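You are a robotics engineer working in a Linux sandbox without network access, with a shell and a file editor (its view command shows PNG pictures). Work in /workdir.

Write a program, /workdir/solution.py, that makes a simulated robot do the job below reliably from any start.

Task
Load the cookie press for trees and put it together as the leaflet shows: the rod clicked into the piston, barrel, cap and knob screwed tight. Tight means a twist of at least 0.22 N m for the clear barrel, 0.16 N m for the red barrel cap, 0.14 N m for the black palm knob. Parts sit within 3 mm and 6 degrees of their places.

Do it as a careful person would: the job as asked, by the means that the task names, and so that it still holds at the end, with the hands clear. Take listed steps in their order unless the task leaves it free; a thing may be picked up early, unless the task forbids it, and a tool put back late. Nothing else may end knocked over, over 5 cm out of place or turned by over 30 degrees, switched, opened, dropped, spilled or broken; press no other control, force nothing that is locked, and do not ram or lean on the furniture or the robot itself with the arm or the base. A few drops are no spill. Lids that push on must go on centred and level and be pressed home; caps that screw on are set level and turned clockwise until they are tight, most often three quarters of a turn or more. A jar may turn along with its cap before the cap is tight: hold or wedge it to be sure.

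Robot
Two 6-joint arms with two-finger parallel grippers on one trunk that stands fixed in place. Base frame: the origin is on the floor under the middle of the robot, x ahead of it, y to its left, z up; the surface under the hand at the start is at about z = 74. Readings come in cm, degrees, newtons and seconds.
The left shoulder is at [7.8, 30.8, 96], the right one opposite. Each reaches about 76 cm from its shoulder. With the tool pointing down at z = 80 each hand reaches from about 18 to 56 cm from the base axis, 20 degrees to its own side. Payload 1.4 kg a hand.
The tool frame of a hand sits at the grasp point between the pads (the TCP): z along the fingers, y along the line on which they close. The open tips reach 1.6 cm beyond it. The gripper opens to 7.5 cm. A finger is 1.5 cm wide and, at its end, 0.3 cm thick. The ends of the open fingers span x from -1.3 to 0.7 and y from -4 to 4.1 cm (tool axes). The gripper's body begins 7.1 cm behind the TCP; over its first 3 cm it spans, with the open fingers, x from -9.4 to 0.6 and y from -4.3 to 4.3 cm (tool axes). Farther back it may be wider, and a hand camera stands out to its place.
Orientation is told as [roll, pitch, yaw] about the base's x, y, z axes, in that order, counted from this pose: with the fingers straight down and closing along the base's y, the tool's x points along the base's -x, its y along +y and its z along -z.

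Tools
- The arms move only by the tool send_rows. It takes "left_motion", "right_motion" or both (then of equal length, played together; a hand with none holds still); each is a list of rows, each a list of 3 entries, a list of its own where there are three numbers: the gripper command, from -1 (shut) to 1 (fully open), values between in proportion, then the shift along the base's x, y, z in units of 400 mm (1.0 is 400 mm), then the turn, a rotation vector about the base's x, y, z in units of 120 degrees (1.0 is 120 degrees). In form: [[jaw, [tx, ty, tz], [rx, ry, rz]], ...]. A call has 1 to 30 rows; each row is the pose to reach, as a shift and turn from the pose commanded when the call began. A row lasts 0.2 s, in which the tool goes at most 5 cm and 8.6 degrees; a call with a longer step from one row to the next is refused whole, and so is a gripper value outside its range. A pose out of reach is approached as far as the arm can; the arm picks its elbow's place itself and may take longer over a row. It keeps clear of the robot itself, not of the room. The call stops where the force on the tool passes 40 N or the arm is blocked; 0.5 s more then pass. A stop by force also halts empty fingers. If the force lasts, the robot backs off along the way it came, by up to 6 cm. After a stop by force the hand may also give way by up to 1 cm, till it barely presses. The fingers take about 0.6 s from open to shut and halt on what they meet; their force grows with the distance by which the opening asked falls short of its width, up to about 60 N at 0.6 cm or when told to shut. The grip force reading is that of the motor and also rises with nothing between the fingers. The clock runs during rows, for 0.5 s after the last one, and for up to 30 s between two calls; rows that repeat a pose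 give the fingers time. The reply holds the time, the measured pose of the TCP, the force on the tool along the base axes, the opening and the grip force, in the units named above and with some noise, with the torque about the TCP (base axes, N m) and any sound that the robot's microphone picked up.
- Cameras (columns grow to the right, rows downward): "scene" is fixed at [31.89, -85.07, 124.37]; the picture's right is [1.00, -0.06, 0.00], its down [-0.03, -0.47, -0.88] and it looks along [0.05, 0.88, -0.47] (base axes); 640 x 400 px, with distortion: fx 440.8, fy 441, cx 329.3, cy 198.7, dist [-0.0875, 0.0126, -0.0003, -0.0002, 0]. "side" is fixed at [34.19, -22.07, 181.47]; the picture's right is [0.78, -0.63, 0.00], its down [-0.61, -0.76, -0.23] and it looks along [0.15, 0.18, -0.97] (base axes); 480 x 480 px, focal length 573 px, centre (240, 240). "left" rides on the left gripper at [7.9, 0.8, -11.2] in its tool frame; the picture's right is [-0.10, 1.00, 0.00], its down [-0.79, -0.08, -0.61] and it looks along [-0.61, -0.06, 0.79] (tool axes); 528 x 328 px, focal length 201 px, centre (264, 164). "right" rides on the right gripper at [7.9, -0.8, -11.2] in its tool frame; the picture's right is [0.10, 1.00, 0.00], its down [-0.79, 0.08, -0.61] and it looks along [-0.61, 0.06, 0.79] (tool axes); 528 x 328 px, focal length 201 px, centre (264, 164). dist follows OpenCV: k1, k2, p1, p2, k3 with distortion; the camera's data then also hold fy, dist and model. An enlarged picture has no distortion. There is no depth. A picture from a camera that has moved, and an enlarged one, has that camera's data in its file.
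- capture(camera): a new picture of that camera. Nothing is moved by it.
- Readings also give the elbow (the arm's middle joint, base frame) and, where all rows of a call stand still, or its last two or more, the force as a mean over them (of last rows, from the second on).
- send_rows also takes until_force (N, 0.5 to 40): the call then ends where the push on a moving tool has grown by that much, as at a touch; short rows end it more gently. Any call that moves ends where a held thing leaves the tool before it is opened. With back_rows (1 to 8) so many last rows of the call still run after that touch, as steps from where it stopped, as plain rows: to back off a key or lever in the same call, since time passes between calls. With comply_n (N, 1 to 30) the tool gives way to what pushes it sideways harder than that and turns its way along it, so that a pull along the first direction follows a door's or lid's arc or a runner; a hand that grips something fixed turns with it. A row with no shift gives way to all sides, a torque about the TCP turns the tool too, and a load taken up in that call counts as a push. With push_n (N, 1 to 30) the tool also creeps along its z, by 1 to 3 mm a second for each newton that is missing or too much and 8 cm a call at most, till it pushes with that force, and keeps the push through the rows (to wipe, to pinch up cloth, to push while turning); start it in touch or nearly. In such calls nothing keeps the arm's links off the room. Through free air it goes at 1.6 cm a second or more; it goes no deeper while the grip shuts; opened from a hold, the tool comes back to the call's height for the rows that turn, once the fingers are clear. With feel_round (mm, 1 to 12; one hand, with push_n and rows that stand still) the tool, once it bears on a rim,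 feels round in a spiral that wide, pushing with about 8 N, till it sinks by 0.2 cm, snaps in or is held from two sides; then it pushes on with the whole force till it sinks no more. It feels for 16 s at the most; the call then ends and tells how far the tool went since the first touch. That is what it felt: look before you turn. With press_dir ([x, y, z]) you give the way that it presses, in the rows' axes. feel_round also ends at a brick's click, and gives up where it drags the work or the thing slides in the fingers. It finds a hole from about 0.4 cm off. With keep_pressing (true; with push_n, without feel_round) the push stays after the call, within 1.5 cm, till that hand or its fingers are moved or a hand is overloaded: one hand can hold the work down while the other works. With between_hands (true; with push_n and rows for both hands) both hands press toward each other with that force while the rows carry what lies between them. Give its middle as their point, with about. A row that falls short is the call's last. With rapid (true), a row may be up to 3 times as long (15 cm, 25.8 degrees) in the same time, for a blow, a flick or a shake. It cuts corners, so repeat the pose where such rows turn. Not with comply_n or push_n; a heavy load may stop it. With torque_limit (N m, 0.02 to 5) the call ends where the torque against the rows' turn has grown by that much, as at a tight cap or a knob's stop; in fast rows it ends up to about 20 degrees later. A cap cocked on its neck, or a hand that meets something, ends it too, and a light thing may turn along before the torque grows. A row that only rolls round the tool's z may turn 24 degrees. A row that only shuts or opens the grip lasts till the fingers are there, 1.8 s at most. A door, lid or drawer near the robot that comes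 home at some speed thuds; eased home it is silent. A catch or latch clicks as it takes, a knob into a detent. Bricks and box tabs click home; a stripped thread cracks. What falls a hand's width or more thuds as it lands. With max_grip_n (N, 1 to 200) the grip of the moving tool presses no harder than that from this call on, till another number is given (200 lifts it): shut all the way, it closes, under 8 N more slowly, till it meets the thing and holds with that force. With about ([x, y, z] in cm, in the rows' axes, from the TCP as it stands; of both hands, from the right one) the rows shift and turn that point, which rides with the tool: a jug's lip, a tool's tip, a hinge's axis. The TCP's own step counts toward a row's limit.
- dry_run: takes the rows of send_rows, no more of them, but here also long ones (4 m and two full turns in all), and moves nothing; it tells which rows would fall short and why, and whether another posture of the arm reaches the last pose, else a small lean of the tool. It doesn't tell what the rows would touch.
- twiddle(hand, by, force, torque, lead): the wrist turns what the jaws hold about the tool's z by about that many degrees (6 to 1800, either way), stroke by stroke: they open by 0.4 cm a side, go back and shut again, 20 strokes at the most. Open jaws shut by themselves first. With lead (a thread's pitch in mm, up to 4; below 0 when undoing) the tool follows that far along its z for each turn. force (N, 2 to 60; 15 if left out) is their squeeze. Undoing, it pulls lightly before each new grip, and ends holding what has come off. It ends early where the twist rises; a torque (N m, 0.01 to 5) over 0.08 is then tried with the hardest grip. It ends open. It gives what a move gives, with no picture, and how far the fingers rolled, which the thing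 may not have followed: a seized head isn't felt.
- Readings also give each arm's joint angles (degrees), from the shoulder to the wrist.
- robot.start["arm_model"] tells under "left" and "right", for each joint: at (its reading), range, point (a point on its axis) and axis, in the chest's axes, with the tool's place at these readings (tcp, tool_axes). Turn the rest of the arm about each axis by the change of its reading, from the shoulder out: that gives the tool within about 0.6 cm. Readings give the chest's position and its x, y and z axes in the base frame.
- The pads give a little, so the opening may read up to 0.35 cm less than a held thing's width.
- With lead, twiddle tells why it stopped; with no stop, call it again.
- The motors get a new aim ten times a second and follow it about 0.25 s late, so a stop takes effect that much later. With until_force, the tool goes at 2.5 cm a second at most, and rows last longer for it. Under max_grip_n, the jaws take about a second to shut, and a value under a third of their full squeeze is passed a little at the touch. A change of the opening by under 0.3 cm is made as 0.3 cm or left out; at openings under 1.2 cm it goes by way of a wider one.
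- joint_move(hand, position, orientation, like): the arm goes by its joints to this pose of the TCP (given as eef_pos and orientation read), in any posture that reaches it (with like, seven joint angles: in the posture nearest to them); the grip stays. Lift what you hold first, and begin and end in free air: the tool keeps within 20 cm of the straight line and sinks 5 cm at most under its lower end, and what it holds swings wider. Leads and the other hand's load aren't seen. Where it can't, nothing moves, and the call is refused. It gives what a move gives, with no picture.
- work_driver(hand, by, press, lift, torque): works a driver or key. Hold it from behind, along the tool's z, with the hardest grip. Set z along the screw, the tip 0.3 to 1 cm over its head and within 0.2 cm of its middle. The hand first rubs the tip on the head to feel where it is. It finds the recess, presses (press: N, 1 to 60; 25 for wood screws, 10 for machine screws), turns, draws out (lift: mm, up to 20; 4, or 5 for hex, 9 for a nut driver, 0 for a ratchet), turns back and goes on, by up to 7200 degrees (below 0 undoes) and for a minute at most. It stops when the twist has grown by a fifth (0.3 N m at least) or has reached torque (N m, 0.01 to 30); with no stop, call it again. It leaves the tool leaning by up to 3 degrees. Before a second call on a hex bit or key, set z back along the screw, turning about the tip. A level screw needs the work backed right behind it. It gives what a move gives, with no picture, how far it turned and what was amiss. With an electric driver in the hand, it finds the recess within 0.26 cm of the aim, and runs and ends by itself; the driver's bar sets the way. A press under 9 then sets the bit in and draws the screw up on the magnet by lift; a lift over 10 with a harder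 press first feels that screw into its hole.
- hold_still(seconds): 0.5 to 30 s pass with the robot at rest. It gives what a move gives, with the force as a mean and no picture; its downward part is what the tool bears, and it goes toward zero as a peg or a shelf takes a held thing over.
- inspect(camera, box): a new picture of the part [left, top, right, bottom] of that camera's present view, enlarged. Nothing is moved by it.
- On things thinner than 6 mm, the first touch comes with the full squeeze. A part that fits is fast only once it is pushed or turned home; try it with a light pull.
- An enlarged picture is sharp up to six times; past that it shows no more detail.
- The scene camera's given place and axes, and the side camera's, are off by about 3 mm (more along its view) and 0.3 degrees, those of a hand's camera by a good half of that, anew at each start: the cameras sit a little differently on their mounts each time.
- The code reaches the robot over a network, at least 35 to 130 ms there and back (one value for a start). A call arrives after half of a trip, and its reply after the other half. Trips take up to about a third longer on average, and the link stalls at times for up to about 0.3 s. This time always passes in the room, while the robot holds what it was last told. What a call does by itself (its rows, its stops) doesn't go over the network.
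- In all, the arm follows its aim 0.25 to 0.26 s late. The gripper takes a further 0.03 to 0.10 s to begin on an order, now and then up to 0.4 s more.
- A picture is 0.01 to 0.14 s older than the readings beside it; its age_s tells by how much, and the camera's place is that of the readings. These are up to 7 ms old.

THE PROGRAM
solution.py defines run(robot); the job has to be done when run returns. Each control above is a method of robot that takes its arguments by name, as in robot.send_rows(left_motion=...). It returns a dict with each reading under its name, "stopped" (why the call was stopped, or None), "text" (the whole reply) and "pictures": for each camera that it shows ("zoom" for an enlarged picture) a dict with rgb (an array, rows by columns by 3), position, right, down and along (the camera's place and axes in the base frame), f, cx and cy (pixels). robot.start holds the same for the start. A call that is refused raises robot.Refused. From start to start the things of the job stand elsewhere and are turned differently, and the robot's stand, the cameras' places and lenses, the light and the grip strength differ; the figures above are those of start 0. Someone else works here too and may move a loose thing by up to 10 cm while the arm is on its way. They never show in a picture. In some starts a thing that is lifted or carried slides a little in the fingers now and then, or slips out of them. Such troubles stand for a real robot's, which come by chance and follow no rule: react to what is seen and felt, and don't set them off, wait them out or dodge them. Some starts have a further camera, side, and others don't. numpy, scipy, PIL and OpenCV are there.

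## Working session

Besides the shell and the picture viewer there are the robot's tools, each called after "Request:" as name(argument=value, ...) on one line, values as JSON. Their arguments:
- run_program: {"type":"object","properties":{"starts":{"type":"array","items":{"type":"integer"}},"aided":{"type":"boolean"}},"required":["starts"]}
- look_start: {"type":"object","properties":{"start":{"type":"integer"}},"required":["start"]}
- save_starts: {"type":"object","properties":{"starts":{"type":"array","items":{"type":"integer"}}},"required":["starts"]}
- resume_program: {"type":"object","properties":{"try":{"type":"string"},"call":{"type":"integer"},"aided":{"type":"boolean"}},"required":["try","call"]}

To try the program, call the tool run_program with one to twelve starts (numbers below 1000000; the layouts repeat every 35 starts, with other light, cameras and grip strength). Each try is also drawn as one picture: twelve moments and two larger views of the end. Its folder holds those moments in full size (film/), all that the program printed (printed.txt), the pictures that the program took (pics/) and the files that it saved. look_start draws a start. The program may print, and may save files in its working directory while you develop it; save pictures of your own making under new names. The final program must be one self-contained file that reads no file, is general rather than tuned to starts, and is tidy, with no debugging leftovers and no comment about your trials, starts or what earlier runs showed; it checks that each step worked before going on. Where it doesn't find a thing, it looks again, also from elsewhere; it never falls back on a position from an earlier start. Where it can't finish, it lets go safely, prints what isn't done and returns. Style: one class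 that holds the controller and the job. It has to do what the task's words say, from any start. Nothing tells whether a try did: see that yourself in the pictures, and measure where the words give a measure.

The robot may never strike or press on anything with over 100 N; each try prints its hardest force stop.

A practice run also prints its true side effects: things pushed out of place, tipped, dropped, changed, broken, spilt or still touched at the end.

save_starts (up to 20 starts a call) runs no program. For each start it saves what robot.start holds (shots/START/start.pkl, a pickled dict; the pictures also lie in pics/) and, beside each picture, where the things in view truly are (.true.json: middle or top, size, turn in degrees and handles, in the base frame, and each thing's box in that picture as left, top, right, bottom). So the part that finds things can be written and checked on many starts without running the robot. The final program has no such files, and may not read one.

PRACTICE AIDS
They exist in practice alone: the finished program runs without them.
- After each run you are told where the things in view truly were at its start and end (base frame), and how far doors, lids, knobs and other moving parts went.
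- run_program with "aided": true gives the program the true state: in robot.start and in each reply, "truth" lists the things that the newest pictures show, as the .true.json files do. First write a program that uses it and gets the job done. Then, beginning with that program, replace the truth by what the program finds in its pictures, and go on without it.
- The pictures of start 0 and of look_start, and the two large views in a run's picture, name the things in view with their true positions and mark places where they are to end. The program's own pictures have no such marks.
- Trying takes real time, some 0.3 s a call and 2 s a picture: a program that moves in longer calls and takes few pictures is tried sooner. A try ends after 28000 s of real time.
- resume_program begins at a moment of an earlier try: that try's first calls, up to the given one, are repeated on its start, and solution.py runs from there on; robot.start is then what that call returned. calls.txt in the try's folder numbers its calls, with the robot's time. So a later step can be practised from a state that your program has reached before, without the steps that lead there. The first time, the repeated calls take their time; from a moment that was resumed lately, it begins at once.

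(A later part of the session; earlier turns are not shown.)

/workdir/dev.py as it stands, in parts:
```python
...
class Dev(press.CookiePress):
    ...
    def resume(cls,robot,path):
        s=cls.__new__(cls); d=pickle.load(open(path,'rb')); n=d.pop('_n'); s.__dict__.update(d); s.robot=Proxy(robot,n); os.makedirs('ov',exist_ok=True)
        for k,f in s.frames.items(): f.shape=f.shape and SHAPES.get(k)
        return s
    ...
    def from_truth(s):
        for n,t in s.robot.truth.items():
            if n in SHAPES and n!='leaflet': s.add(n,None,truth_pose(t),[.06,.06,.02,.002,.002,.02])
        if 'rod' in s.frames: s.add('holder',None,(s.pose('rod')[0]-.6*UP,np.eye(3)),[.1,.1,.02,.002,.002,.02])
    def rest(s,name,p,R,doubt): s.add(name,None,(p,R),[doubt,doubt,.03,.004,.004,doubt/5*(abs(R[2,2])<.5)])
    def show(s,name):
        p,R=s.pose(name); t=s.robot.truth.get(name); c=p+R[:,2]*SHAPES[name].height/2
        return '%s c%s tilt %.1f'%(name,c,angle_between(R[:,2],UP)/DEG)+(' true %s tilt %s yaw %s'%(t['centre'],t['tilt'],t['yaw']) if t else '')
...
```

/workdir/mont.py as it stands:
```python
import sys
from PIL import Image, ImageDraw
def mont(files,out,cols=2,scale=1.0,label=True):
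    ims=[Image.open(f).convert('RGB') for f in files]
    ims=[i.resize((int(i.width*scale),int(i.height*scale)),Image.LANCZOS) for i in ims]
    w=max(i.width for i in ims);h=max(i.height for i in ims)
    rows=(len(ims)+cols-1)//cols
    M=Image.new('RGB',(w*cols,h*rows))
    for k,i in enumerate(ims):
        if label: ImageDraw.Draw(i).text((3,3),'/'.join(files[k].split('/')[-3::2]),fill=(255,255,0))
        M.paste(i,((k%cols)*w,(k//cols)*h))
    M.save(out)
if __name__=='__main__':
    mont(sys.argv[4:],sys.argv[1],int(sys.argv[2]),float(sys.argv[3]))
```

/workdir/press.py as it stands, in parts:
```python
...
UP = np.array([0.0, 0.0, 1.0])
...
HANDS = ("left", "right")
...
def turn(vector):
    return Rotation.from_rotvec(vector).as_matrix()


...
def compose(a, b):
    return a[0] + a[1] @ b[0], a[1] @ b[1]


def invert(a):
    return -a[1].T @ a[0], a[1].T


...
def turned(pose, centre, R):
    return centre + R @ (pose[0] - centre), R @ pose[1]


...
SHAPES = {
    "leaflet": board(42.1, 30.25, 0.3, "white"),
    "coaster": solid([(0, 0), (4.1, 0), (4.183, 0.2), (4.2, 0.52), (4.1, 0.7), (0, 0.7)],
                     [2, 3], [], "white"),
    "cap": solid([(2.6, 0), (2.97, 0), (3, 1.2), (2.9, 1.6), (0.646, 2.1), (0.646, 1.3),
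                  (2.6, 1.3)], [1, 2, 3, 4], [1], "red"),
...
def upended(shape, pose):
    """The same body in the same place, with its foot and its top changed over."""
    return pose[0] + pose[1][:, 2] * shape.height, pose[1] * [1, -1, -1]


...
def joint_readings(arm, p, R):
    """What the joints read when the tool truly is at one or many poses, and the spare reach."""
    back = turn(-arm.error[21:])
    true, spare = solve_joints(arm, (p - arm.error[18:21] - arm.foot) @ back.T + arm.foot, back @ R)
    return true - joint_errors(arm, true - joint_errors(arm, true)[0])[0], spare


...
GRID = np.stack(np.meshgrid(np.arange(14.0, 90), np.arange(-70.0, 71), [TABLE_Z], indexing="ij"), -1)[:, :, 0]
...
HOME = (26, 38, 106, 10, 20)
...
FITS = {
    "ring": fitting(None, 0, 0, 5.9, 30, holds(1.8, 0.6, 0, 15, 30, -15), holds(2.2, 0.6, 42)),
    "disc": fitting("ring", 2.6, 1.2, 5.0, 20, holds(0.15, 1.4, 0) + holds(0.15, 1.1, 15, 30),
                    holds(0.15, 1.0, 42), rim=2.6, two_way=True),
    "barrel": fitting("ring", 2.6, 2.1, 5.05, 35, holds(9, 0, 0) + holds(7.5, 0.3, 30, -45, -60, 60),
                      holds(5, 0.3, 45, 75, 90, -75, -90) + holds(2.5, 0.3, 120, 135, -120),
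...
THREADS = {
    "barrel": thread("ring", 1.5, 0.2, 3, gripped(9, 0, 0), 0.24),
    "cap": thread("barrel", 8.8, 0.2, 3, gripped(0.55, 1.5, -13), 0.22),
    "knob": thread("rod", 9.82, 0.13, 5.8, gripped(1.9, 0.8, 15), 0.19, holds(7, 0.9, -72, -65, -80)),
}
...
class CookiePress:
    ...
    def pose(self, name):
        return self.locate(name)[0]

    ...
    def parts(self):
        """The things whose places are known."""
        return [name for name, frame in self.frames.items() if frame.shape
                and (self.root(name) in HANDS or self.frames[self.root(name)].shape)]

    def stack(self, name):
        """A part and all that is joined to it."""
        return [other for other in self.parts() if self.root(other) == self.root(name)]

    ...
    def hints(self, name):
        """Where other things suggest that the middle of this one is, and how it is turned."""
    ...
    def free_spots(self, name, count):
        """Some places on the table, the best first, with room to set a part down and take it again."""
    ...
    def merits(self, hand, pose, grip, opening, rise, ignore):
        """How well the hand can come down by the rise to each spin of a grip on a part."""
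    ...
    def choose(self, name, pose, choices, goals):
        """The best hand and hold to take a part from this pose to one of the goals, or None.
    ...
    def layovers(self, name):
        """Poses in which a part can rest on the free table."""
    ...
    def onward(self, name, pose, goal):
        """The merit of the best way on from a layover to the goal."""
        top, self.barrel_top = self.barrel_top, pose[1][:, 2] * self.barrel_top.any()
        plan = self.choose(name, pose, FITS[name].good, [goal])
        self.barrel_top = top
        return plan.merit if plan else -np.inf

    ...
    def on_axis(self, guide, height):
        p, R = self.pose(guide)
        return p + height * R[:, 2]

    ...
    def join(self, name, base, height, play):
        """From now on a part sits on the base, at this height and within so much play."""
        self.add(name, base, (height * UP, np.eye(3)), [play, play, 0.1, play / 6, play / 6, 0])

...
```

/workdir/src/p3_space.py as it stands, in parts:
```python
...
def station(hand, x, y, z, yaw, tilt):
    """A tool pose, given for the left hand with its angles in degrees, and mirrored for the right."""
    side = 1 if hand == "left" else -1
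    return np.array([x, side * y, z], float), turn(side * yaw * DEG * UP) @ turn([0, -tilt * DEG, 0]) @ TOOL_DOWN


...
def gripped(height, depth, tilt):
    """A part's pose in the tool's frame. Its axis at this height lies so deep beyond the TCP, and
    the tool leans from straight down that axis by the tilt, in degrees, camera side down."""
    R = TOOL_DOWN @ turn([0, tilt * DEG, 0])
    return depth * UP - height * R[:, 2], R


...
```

View /workdir/v/m.png

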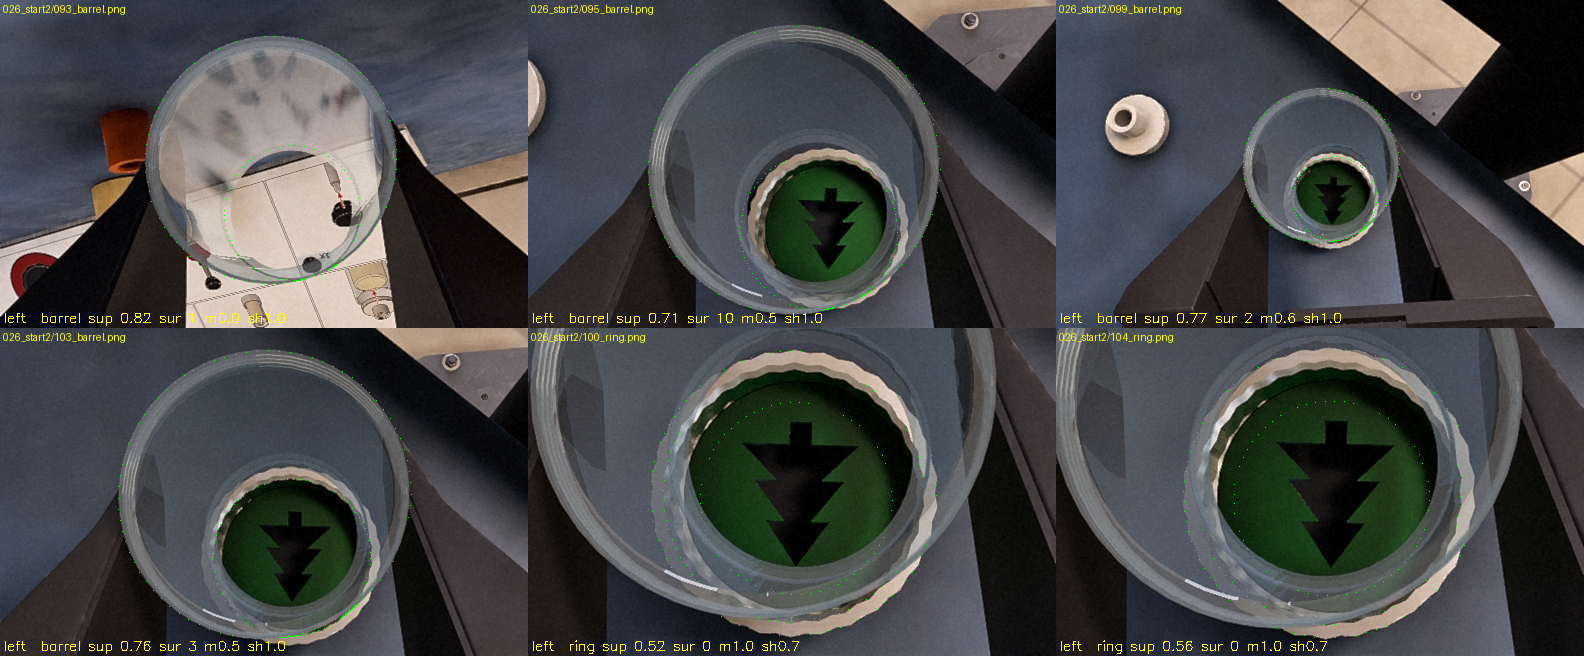

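```bash
cd /workdir; for k in 2 5 7 8 9 14; do echo "== $k"; grep -E "^(TAKE|WIGGLED|ENDS|TROUBLE|SETDOWN)" runs/026_start$k/log.txt | grep -v -E "nowhere|set the cap|bring the" | sed -e 's/ merit [0-9.]* tool z//' -e 's/|.*//' -e 's/barrel c.*true//' -e 's/TROUBLE the barrel/!/' -e 's/  */ /g' -e 's/WIGGLED/W/;s/TAKE //;s/left/l/;s/right/r/' | cut -c1-60 | tr '\n' ';' | cut -c1-1100; echo; done
```

```text
== 2
ring r [-0. 0. -1.];SETDOWN ring r [29. -9. 74.] [0. 0. 1.];disc l [-0. -0. -1.];barrel l [ 0.71 -0.08 -0.7 ];W False h 2.67;W False h 2.65;W False h 2.67;! does not go in ;W False h 2.62;W False h 2.65;W False h 2.57;! does not go in ;W False h 2.65;W False h 2.62;W False h 2.58;! does not go in ;W False h 2.58;W False h 2.61;W False h 2.63;! does not go in ;W False h 2.55;W False h 2.49;ENDS h 2.25 [27.6, -12.6, 81.4] tilt 175 yaw 58.0;ENDS h 1.82 [27.6, -12.6, 80.5] tilt 180 yaw 59.0;ENDS h 1.53 [28.0, -12.7, 80.5] tilt 180 yaw 179.0;! is the wrong way up ;barrel r [-0.48 0.51 -0.71];SETDOWN barrel r [29. -7. 76.57] [0. 1. 0.];barrel l [ 0.12 -0.7 -0.7 ];W False h 2.57;W False h 2.62;W False h 2.58;! does not go in ;SETDOWN barrel l [28. -2. 74.] [0. 0. 1.];

== 5
ring r [-0. -0. -1.];SETDOWN ring r [27. -8. 74.] [0. 0. 1.];disc l [-0. -0. -1.];barrel r [-0.16 -0.69 -0.71];W False h 2.48;ENDS h 2.26 [27.3, -7.9, 81.6] tilt 179 yaw -37.0;ENDS h 1.63 [27.0, -8.0, 80.5] tilt 180 yaw -34.0;! is the wrong way up ;barrel r [-0.53 0.69 -0.5 ];SETDOWN barrel r [ 37. -15. 76.57] [0. 1. 0.];barrel l [-0. -0.71 -0.71];W True h 2.16;ENDS h 1.96 [27.1, -8.1, 81.1] tilt 0 yaw 43.0;ENDS h 2.18 [27.1, -8.1, 81.1] tilt 0 yaw 43.0;ENDS h 1.97 [27.3, -8.2, 81.0] tilt 0 yaw 171.0;dough r [ 0. 0. -1.];piston r [ 0. 0. -1.];rod r [ 0.25 0.07 -0.96];cap r [-0.22 -0.02 -0.97];collar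 r [ 0.24 0.11 -0.97];knob r [ 0.26 -0.03 -0.97];

== 7
ring l [-0. 0. -1.];SETDOWN ring l [32. -6. 74.] [0. 0. 1.];disc l [-0. -0. -1.];barrel r [ 0. -0.71 -0.71];W False h 3.02;ENDS h 1.92 [31.6, -6.1, 80.6] tilt 178 yaw 131.0;ENDS h 1.94 [31.7, -5.8, 80.5] tilt 179 yaw 131.0;ENDS h 1.61 [31.3, -6.3, 80.5] tilt 180 yaw -101.0;! is the wrong way up ;barrel r [-0.48 0.72 -0.5 ];SETDOWN barrel r [28.46 3.46 76.57] [0.71 0.71 0. ];barrel l [-0.35 -0.36 -0.87];ENDS h 2.08 [31.4, -6.4, 81.1] tilt 1 yaw 165.0;ENDS h 2.09 [31.4, -6.4, 81.1] tilt 0 yaw 165.0;ENDS h 1.94 [31.3, -6.3, 81.0] tilt 0 yaw -67.0;dough l [ 0.69 -0.17 -0.71];piston l [ 0.48 -0.13 -0.87];rod r [ 0.47 0.17 -0.87];cap l [ 0.41 -0.28 -0.87];SETDOWN cap l [32. 8. 74.] [0. 0. 1.];SETDOWN cap l [32. 8. 74.] [0. 0. 1.];SETDOWN cap l [32. 8. 74.] [0. 0. 1.];SETDOWN cap l [32. 8. 74.] [0. 0. 1.];SETDOWN cap l [32. 8. 74.] [0. 0. 1.];SETDOWN cap l [32. 8. 74.] [0. 0. 1.];

== 8
ring r [ 0.46 0.19 -0.87];SETDOWN ring r [27. 3. 74.] [0. 0. 1.];disc l [ 0. -0. -1.];barrel l [ 0.6 -0.38 -0.71];ENDS h 1.89 [27.2, 2.9, 81.1] tilt 0 yaw 51.0;ENDS h 2.16 [27.1, 2.9, 81.1] tilt 1 yaw 52.0;ENDS h 2.07 [27.0, 3.1, 81.0] tilt 0 yaw 172.0;dough l [ 0.2 -0.16 -0.97];piston l [-0. -0. -1.];rod r [ 0.26 0.04 -0.97];cap r [-0.18 0.14 -0.97];W True h 0.98;collar l [ 0.13 -0.22 -0.97];knob r [ 0.24 0.09 -0.97];W True h 10.80;W True h 10.80;TROUBLE the knob is not where it was ;TROUBLE the l arm finds no free way ;

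== 9
ring l [-0. -0. -1.];SETDOWN ring l [35. 2. 74.] [0. 0. 1.];disc l [-0. -0. -1.];barrel l [ 0.12 -0.7 -0.71];ENDS h 1.24 [35.1, 2.5, 80.5] tilt 179 yaw 53.0;! is the wrong way up ;SETDOWN barrel l [ 32.46 -18.46 76.57] [ 0.71 -0.71 0. ];barrel r [-0.35 0.36 -0.86];! has been moved ;barrel r [ 0.18 -0.46 -0.87];W True h 2.05;ENDS h 1.92 [35.1, 2.6, 81.1] tilt 0 yaw 105.0;ENDS h 2.09 [35.0, 2.6, 81.1] tilt 0 yaw 105.0;ENDS h 1.97 [35.1, 2.6, 81.0] tilt 0 yaw -127.0;dough l [ 0.7 -0.09 -0.71];piston r [ 0.22 0.13 -0.97];rod r [ 0.49 0.08 -0.87];cap r [ 0.11 0.2 -0.97];TROUBLE the cap is not where it was ;

== 14
ring r [-0. 0. -1.];SETDOWN ring r [31. -3. 74.] [0. 0. 1.];disc l [ 0. 0. -1.];barrel l [ 0.68 -0.2 -0.71];W False h 2.80;W True h 2.32;ENDS h 2.07 [30.8, -3.5, 81.1] tilt 0 yaw 46.0;ENDS h 2.17 [30.7, -3.4, 81.1] tilt 0 yaw 46.0;ENDS h 2.01 [30.7, -3.3, 81.0] tilt 0 yaw 174.0;dough l [-0.67 -0.22 -0.71];piston r [ 0. 0. -1.];rod r [ 0.5 0.04 -0.86];cap r [ 0.13 0.19 -0.97];collar r [ 0.25 0.05 -0.97];knob r [ 0.49 -0.02 -0.87];TROUBLE the knob is not where it was ;knob r [-0. -0. -1.];TROUBLE the knob is not where it was ;
```

```bash
cd /workdir; cat off.py | head -30; cat > t9.py <<'E'
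from dev import *
import json,glob
class Fake:
    Refused=RuntimeError
    def __init__(s,k):
        s.start=pickle.load(open('/workdir/shots/%d/start.pkl'%k,'rb')); T={}
        for f in glob.glob('/workdir/shots/%d/pics/*.true.json'%k):
            j=json.load(open(f))
            for t in (j if isinstance(j,list) else j['things']): T[t['name']]=t
        s.start['truth']=list(T.values())
def world(k):
    os.makedirs('/tmp/w',exist_ok=True); os.chdir('/tmp/w'); s=Dev(Fake(k)); s.from_truth()
    for c,R in s.hints('rack')[:1] if k!=3 else [(np.array([39,41,74.3]),turn(UP*np.pi/2))]: s.rest('rack',c-.3*UP,R,.1)
    P=np.array([s.pose(n)[0] for n in s.parts()]); s.table[:]=GRID[...,0]>min(P[:,0].min()-5,29)
    for h in HANDS: s.arms[h].angles=joint_readings(s.arms[h],*station(h,*HOME))[0]
    return s
if __name__=='__main__':
  for k in eval(sys.argv[1]):
    s=world(k); out=[]; t=time.time()
    site=s.free_spots('ring',1)[0]
    def how(name,goal):
        if name not in s.parts(): return name+'?'
        fit=FITS[name]; plan=s.choose(name,s.pose(name),fit.good,[goal])
        if plan: return '' if plan.merit>3.5 else '%s:%s%.1f'%(name,plan.hand[0],plan.merit)
        spots=[(q,3,[]) for q in s.layovers(name) if s.onward(name,q,goal)>-np.inf]
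        plan=s.choose(name,s.pose(name),fit.spare,spots[:6])
        return '%s:VIA%s'%(name,plan.hand[0]) if plan else name.upper()+':NONE%s'%s.pose(name)[0][:2].round()
    out.append(how('ring',((site,np.eye(3)),3,[]))); s.rest('ring',site,np.eye(3),.1)
    for name in ('disc','barrel','dough','piston','rod','cap','collar','knob'):
        fit=FITS[name]; depth=fit.seat if fit.rim is None else max(fit.seat,fit.rim-SHAPES[name].height+1)
        out.append(how(name,((s.on_axis(fit.guide,depth),np.eye(3)),fit.entry+2.5-depth,[p for p in s.stack('ring') if p!='rod'])))
        s.join(name,*((THREADS[name].base,THREADS[name].seat) if name in THREADS else (fit.guide,fit.seat)),.05)
    print(k,site[:2],*[o for o in out if o],flush=True)
E
(timeout 550 python t9.py "range(0,35,2)" > /tmp/a.txt 2>&1 & timeout 550 python t9.py "range(1,35,2)" > /tmp/b.txt 2>&1; wait); cat /tmp/a.txt /tmp/b.txt | sort -n
```

```text
from dev import *
import json
class Fake:
    Refused=RuntimeError
    def __init__(s,k):
        s.start=pickle.load(open(f'/workdir/shots/{k}/start.pkl','rb')); T={}
        for c in ('left','right','scene','side'):
            for t in json.load(open(f'/workdir/shots/{k}/pics/000_{c}.true.json'))['things']: T[t['name']]=t
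        s.start['truth']=list(T.values())
def calibrated(k):
    os.makedirs('/tmp/o',exist_ok=True); os.chdir('/tmp/o')
    s=Dev(Fake(k)); s.overlays=False; s.from_truth(); ok={}
    for c in ('scene','side','left','right'):
        v=s.frames[c+' camera'].view; v.camera=c+' camera'
        for rep in range(2):
            for n in ('cap','coaster','star','heart','dough','disc','piston','holder','knob','ring','barrel','collar'):
                if n in s.frames and not ok.get((c,n)): ok[c,n]=s.measure(v,n)
        v.pose=s.pose(v.camera)
    return s,ok
if __name__=='__main__':
    out={}
    for k in range(35):
        s,ok=calibrated(k)
        out[k]=dict(ok=ok,poses={n:s.pose(n) for n in s.frames},hands={h:s.pose(h) for h in HANDS})
        print(k,[sum(v for (c,n),v in ok.items() if c==cc) for cc in ('scene','side','left','right')],flush=True)
    pickle.dump(out,open('/workdir/offcal.pkl','wb'))
0 [35. -2.]
1 [ 32. -10.]
2 [ 35. -11.]
3 [29. -1.]
4 [27. -5.]
5 [27. -8.]
6 [31.  4.]
7 [34. -6.] cap:l2.5
8 [26.  2.]
9 [35.  2.] cap:r3.3
10 [ 33. -11.]
11 [24.  3.]
12 [29.  1.] BARREL:NONE[70.  1.]
13 [29. -9.]
14 [35. -2.]
15 [31.  2.]
16 [42.  1.]
17 [29. -3.]
18 [30.  2.]
19 [32.  4.]
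20 [28.  1.]
21 [34.  5.] dough:VIAr
22 [25. -1.]
23 [33.  9.]
24 [35. -7.]
25 [30. -1.]
26 [28.  4.]
27 [25.  3.]
28 [31. -3.]
29 [28.  2.]
30 [32. -5.]
31 [33.  5.]
32 [31. -2.]
33 [33. -5.]
34 [33. -3.]
```

```bash
cd /workdir; python - <<'E'
from sv import *
os.chdir('/tmp/w')
class R0:
    Refused=RuntimeError; start={}
s=Dev.resume(R0(),'/workdir/runs/026_start3/ck_3.pkl')
for n in s.parts(): print(s.show(n), s.pose(n)[1][:,0] if n=='rack' else s.pose(n)[1][:,2])
E
./lg runs/026_start3 1 150 | awk '/STEP 1/{f=1} f' | grep -v -E "^#|sup 0.[6-9].* sh[0-9.]* [a-z]" | head -20; python mont.py v/m.png 2 1.4 $(ls runs/026_start3/pics/*_left.png | sed -n '2,3p')
```

```text
leaflet c[72.96 27.66 87.3 ] tilt 59.7 [-0.86  0.01  0.5 ]
coaster c[52.88 37.97 74.4 ] tilt 0.2 [-0. -0.  1.]
cap c[ 45.52 -35.18  75.06] tilt 0.2 [ 0. -0.  1.]
heart c[33.67 30.24 74.8 ] tilt 13.3 [-0.23 -0.01  0.97]
dough c[44.16 35.35 76.77] tilt 99.1 [ 0.92  0.35 -0.16]
holder c[54.22 -2.11 75.49] tilt 0.1 [ 0. -0.  1.]
piston c[50.94 13.83 75.09] tilt 0.2 [ 0. -0.  1.]
collar c[ 49.55 -14.    75.19] tilt 0.2 [0. 0. 1.]
knob c[39.06 10.25 75.43] tilt 0.2 [ 0. -0.  1.]
ring c[31.57 -2.8  75.32] tilt 0.4 [-0.01 -0.    1.  ]
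barrel c[30.25 39.9  76.65] tilt 89.7 [-0.69  0.73  0.  ]
rod c[54.3  -1.98 80.02] tilt 0.4 [-0.  0.  1.]
disc c[38.51 40.53 76.29] tilt 0.2 [-0. -0.  1.]
star c[38.4  49.62 76.35] tilt 0.1 [-0. -0.  1.]
rack c[40.41 43.14 76.2 ] tilt 5.6 [0.06 1.   0.05]
STEP 1 stand the foot ring up t34 wall 1
FETCH ring
TAKE ring right merit 8.0 tool z [ 0.48  0.12 -0.87]
  @31 right ring sup 0.18 sur 2 m1.0 sh1.0 REJECT ring c[ 59.9  -13.34  75.38] tilt 0.1 true [61.5, -8.5, 75.3] tilt 0 yaw 74.0
  @32 right ring sup 0.04 sur 0 m1.0 sh1.0 REJECT ring c[ 59.9  -13.34  75.38] tilt 0.1 true [62.1, -6.3, 75.3] tilt 0 yaw 73.0
FORGET ring scan
TROUBLE the ring has been moved | take:1371 < take:95 < fetch:1485 < fetch:112 < place_ring:1802
FETCH ring
TAKE ring right merit 6.2 tool z [ 0.43  0.25 -0.87]
  @39 right ring sup 0.57 sur 5 m1.0 sh1.0 ring c[61.35 -6.75 75.32] tilt 0.0 true [62.1, -6.3, 75.3] tilt 0 yaw 73.0
SETDOWN ring right [31. -3. 74.] [0. 0. 1.]
CHECKPOINT 2 call 57
STEP 2 lay the tree disc into the ring t66 wall 2
  @58 scene rack sup 0.74 sur 64 m0.4 sh0.6 REJECT rack c[38.88 41.45 73.98] tilt 3.7
  @59 scene rack sup 0.28 sur 4 m0.7 sh0.7 REJECT rack c[38.88 41.45 73.98] tilt 3.7
FORGET rack scan
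FETCH disc
TROUBLE no hand can take the disc | fetch:1486 < fetch:112 < insert:1552 < drop_in:1572
FETCH disc
TROUBLE no hand can take the disc | fetch:1486 < fetch:112 < insert:1552 < drop_in:1572
```

View /workdir/v/m.png

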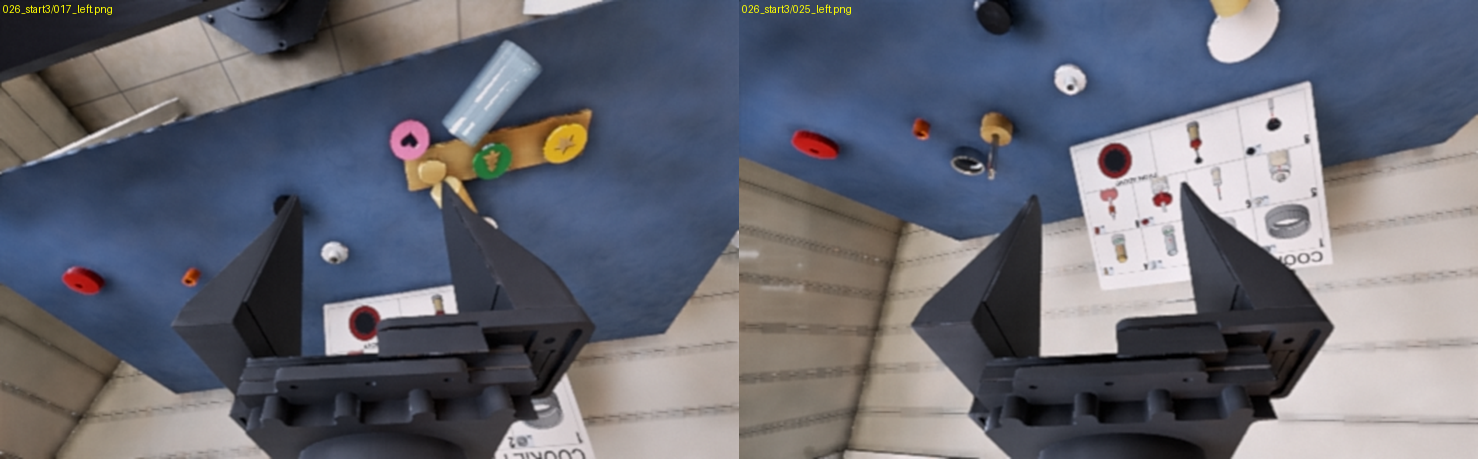

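```bash
cd /workdir; for k in 5 7 8 9 14; do echo "== $k"; awk '/^TIGHTEN /{f=1; printf "%s:", $2} f&&/^#/{match($0,/F \[[^]]*\]/); F=substr($0,RSTART+3,RLENGTH-4); match($0,/T \[[^]]*\]/); T=substr($0,RSTART+3,RLENGTH-4); split(F,a,", "); split(T,b,", "); printf " %.0f/%s", a[3], b[3]} /^TIGHTENED/{f=0; print " ->",$3}' runs/026_start$k/log.txt; done; ./lg runs/026_start5 1 150 | awk '/STEP 9/{f=1} f' | grep -E "YAWS|REGRIP|TIGHT"; ./lg runs/026_start5 1 150 | awk '/STEP 7/{f=1} /STEP 8/{f=0} f' | grep -E "YAWS"
```

```text
== 5
barrel: 20/0.03 28/0.07 31/0.07 30/0.21 32/0.41 31/0.44 -> True
cap: 19/-0.01 28/-0.02 32/-0.04 33/0.4 33/0.34 32/0.4 -> True
knob: 10/0.09 12/0.07 10/0.08 10/0.04 10/0.16 9/0.22 9/0.25 -> True
== 7
barrel: 21/0.02 29/0.01 30/0.03 33/-0.02 32/0.25 32/0.3 33/0.32 -> True
== 8
barrel: 20/-0.01 28/-0.01 31/-0.05 30/0.06 32/0.34 33/0.27 -> True
cap: 21/-0.02 28/-0.09 31/-0.05 31/0.24 29/0.21 33/0.28 -> True
== 9
barrel: 20/-0.06 27/0.01 31/0.01 31/0.27 31/0.35 31/0.29 -> True
== 14
barrel: 20/0.06 29/0.01 31/-0.03 31/0.12 31/0.3 31/0.46 -> True
cap: 19/0.07 29/0.0 30/-0.03 32/-0.03 32/0.29 32/0.39 33/0.36 -> True
REGRIP knob right 105
  YAWS knob y-8.0 z94.5 xy[26.6, -8.4]| rod y-82.0 z83.9 xy[26.6, -8.3]| est h 10.55
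REGRIP knob right 105
  YAWS knob y135.0 z94.4 xy[26.3, -8.5]| rod y-84.0 z83.9 xy[26.4, -8.4]| est h 10.50
REGRIP knob right 105
  YAWS knob y-82.0 z94.3 xy[26.4, -8.4]| rod y-85.0 z83.9 xy[26.4, -8.4]| est h 10.45
REGRIP knob right 105
  YAWS knob y61.0 z94.2 xy[26.3, -8.4]| rod y-86.0 z83.9 xy[26.4, -8.4]| est h 10.37
REGRIP knob right 105
  YAWS knob y-156.0 z94.1 xy[26.3, -8.5]| rod y-86.0 z83.9 xy[26.4, -8.4]| est h 10.29
REGRIP knob right 105
  YAWS knob y-13.0 z94.1 xy[26.4, -8.4]| rod y-87.0 z83.9 xy[26.4, -8.4]| est h 10.23
REGRIP knob right 105
  YAWS knob y130.0 z94.0 xy[26.4, -8.4]| rod y-87.0 z83.9 xy[26.4, -8.4]| est h 10.15
REGRIP knob right 105
  YAWS knob y-87.0 z93.9 xy[26.4, -8.4]| rod y-88.0 z83.9 xy[26.4, -8.4]| est h 10.10
REGRIP knob right 105
  YAWS knob y56.0 z93.8 xy[26.3, -8.5]| rod y-88.0 z83.9 xy[26.4, -8.4]| est h 10.00
REGRIP knob right 64
  YAWS knob y-161.0 z93.8 xy[26.4, -8.4]| rod y-88.0 z83.9 xy[26.5, -8.3]| est h 9.94
REGRIP knob right 46
  YAWS knob y64.0 z93.7 xy[26.3, -8.4]| rod y-88.0 z83.9 xy[26.4, -8.4]| est h 9.89
TIGHTEN knob
TIGHTENED knob True
  YAWS cap y10.0 z84.9 xy[26.9, -7.9]| barrel y17.0 z75.5 xy[26.9, -7.9]| est h 9.43
  YAWS cap y116.0 z84.8 xy[26.9, -8.0]| barrel y15.0 z75.5 xy[26.9, -7.9]| est h 9.30
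  YAWS cap y-139.0 z84.6 xy[26.8, -8.0]| barrel y12.0 z75.5 xy[26.8, -8.0]| est h 9.15
  YAWS cap y-33.0 z84.5 xy[26.7, -8.1]| barrel y10.0 z75.5 xy[26.6, -8.0]| est h 9.00
  YAWS cap y73.0 z84.3 xy[26.6, -8.0]| barrel y5.0 z75.5 xy[26.6, -8.1]| est h 8.86
  YAWS cap y11.0 z84.3 xy[26.4, -8.1]| barrel y-1.0 z75.5 xy[26.4, -8.1]| est h 8.82
```

```bash
cd /workdir; cat > t10.py <<'E'
from t9 import *
s=world(12); pose=s.pose('barrel'); print(pose[0],pose[1][:,2]); out=[]
for hand in HANDS:
  for end in (pose,upended(SHAPES['barrel'],pose)):
    for tilt in (20,30,40,50,60,75,90,-20,-30,-40,-50,-60,-75,-90):
      for h in (9,8,6.5,5):
        for depth in (.3,1.0):
          for op in (6.2,7.05):
            m=s.merits(hand,end,invert(gripped(h,depth,tilt)),op,3,['barrel'])
            if m.max()>-np.inf: 
                g=turned(invert(gripped(h,depth,tilt)),np.zeros(3),turn(SPINS[m.argmax()]*UP)); T=compose(end,g); a,sp=joint_readings(s.arms[hand],*T)
                out.append((m.max(),hand,tilt,h,depth,op,T[1][:,2].round(2),a/DEG,sp))
out.sort(key=lambda o:-o[0])
for o in out[:12]: print(*o)
print(len(out))
E
python t10.py; python - <<'E'
import json,glob
for k in (12,21):
    T={}
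    for f in glob.glob('/workdir/shots/%d/pics/*.true.json'%k):
        for t in json.load(open(f))['things']: T[t['name']]=t['centre'][:2]
    print(k,T)
E
```

```text
[69.9   0.65 76.6 ] [ 0.14 -0.99  0.  ]
0
12 {'foot ring': [41.6, -1.7], 'green tree disc': [63.6, 15.6], 'dough log': [64.2, 28.1], 'white piston': [58.8, -14.3], 'orange stop collar': [40.8, -27.1], 'clear barrel': [70.6, -4.3], 'steel rod': [44.5, -26.2], 'red barrel cap': [27.1, -32.4], 'black palm knob': [29.8, -11.7], 'pink heart disc': [57.6, 9.5], 'yellow star disc': [69.7, 21.6]}
21 {'foot ring': [34.8, -23.4], 'green tree disc': [63.5, 22.3], 'dough log': [68.2, 2.0], 'white piston': [32.8, -3.2], 'orange stop collar': [40.9, 8.7], 'clear barrel': [54.4, 24.9], 'steel rod': [44.6, -19.1], 'red barrel cap': [54.6, 6.8], 'black palm knob': [51.2, -22.7], 'leaflet': [66.3, -33.2], 'pink heart disc': [57.6, 16.6]}
```

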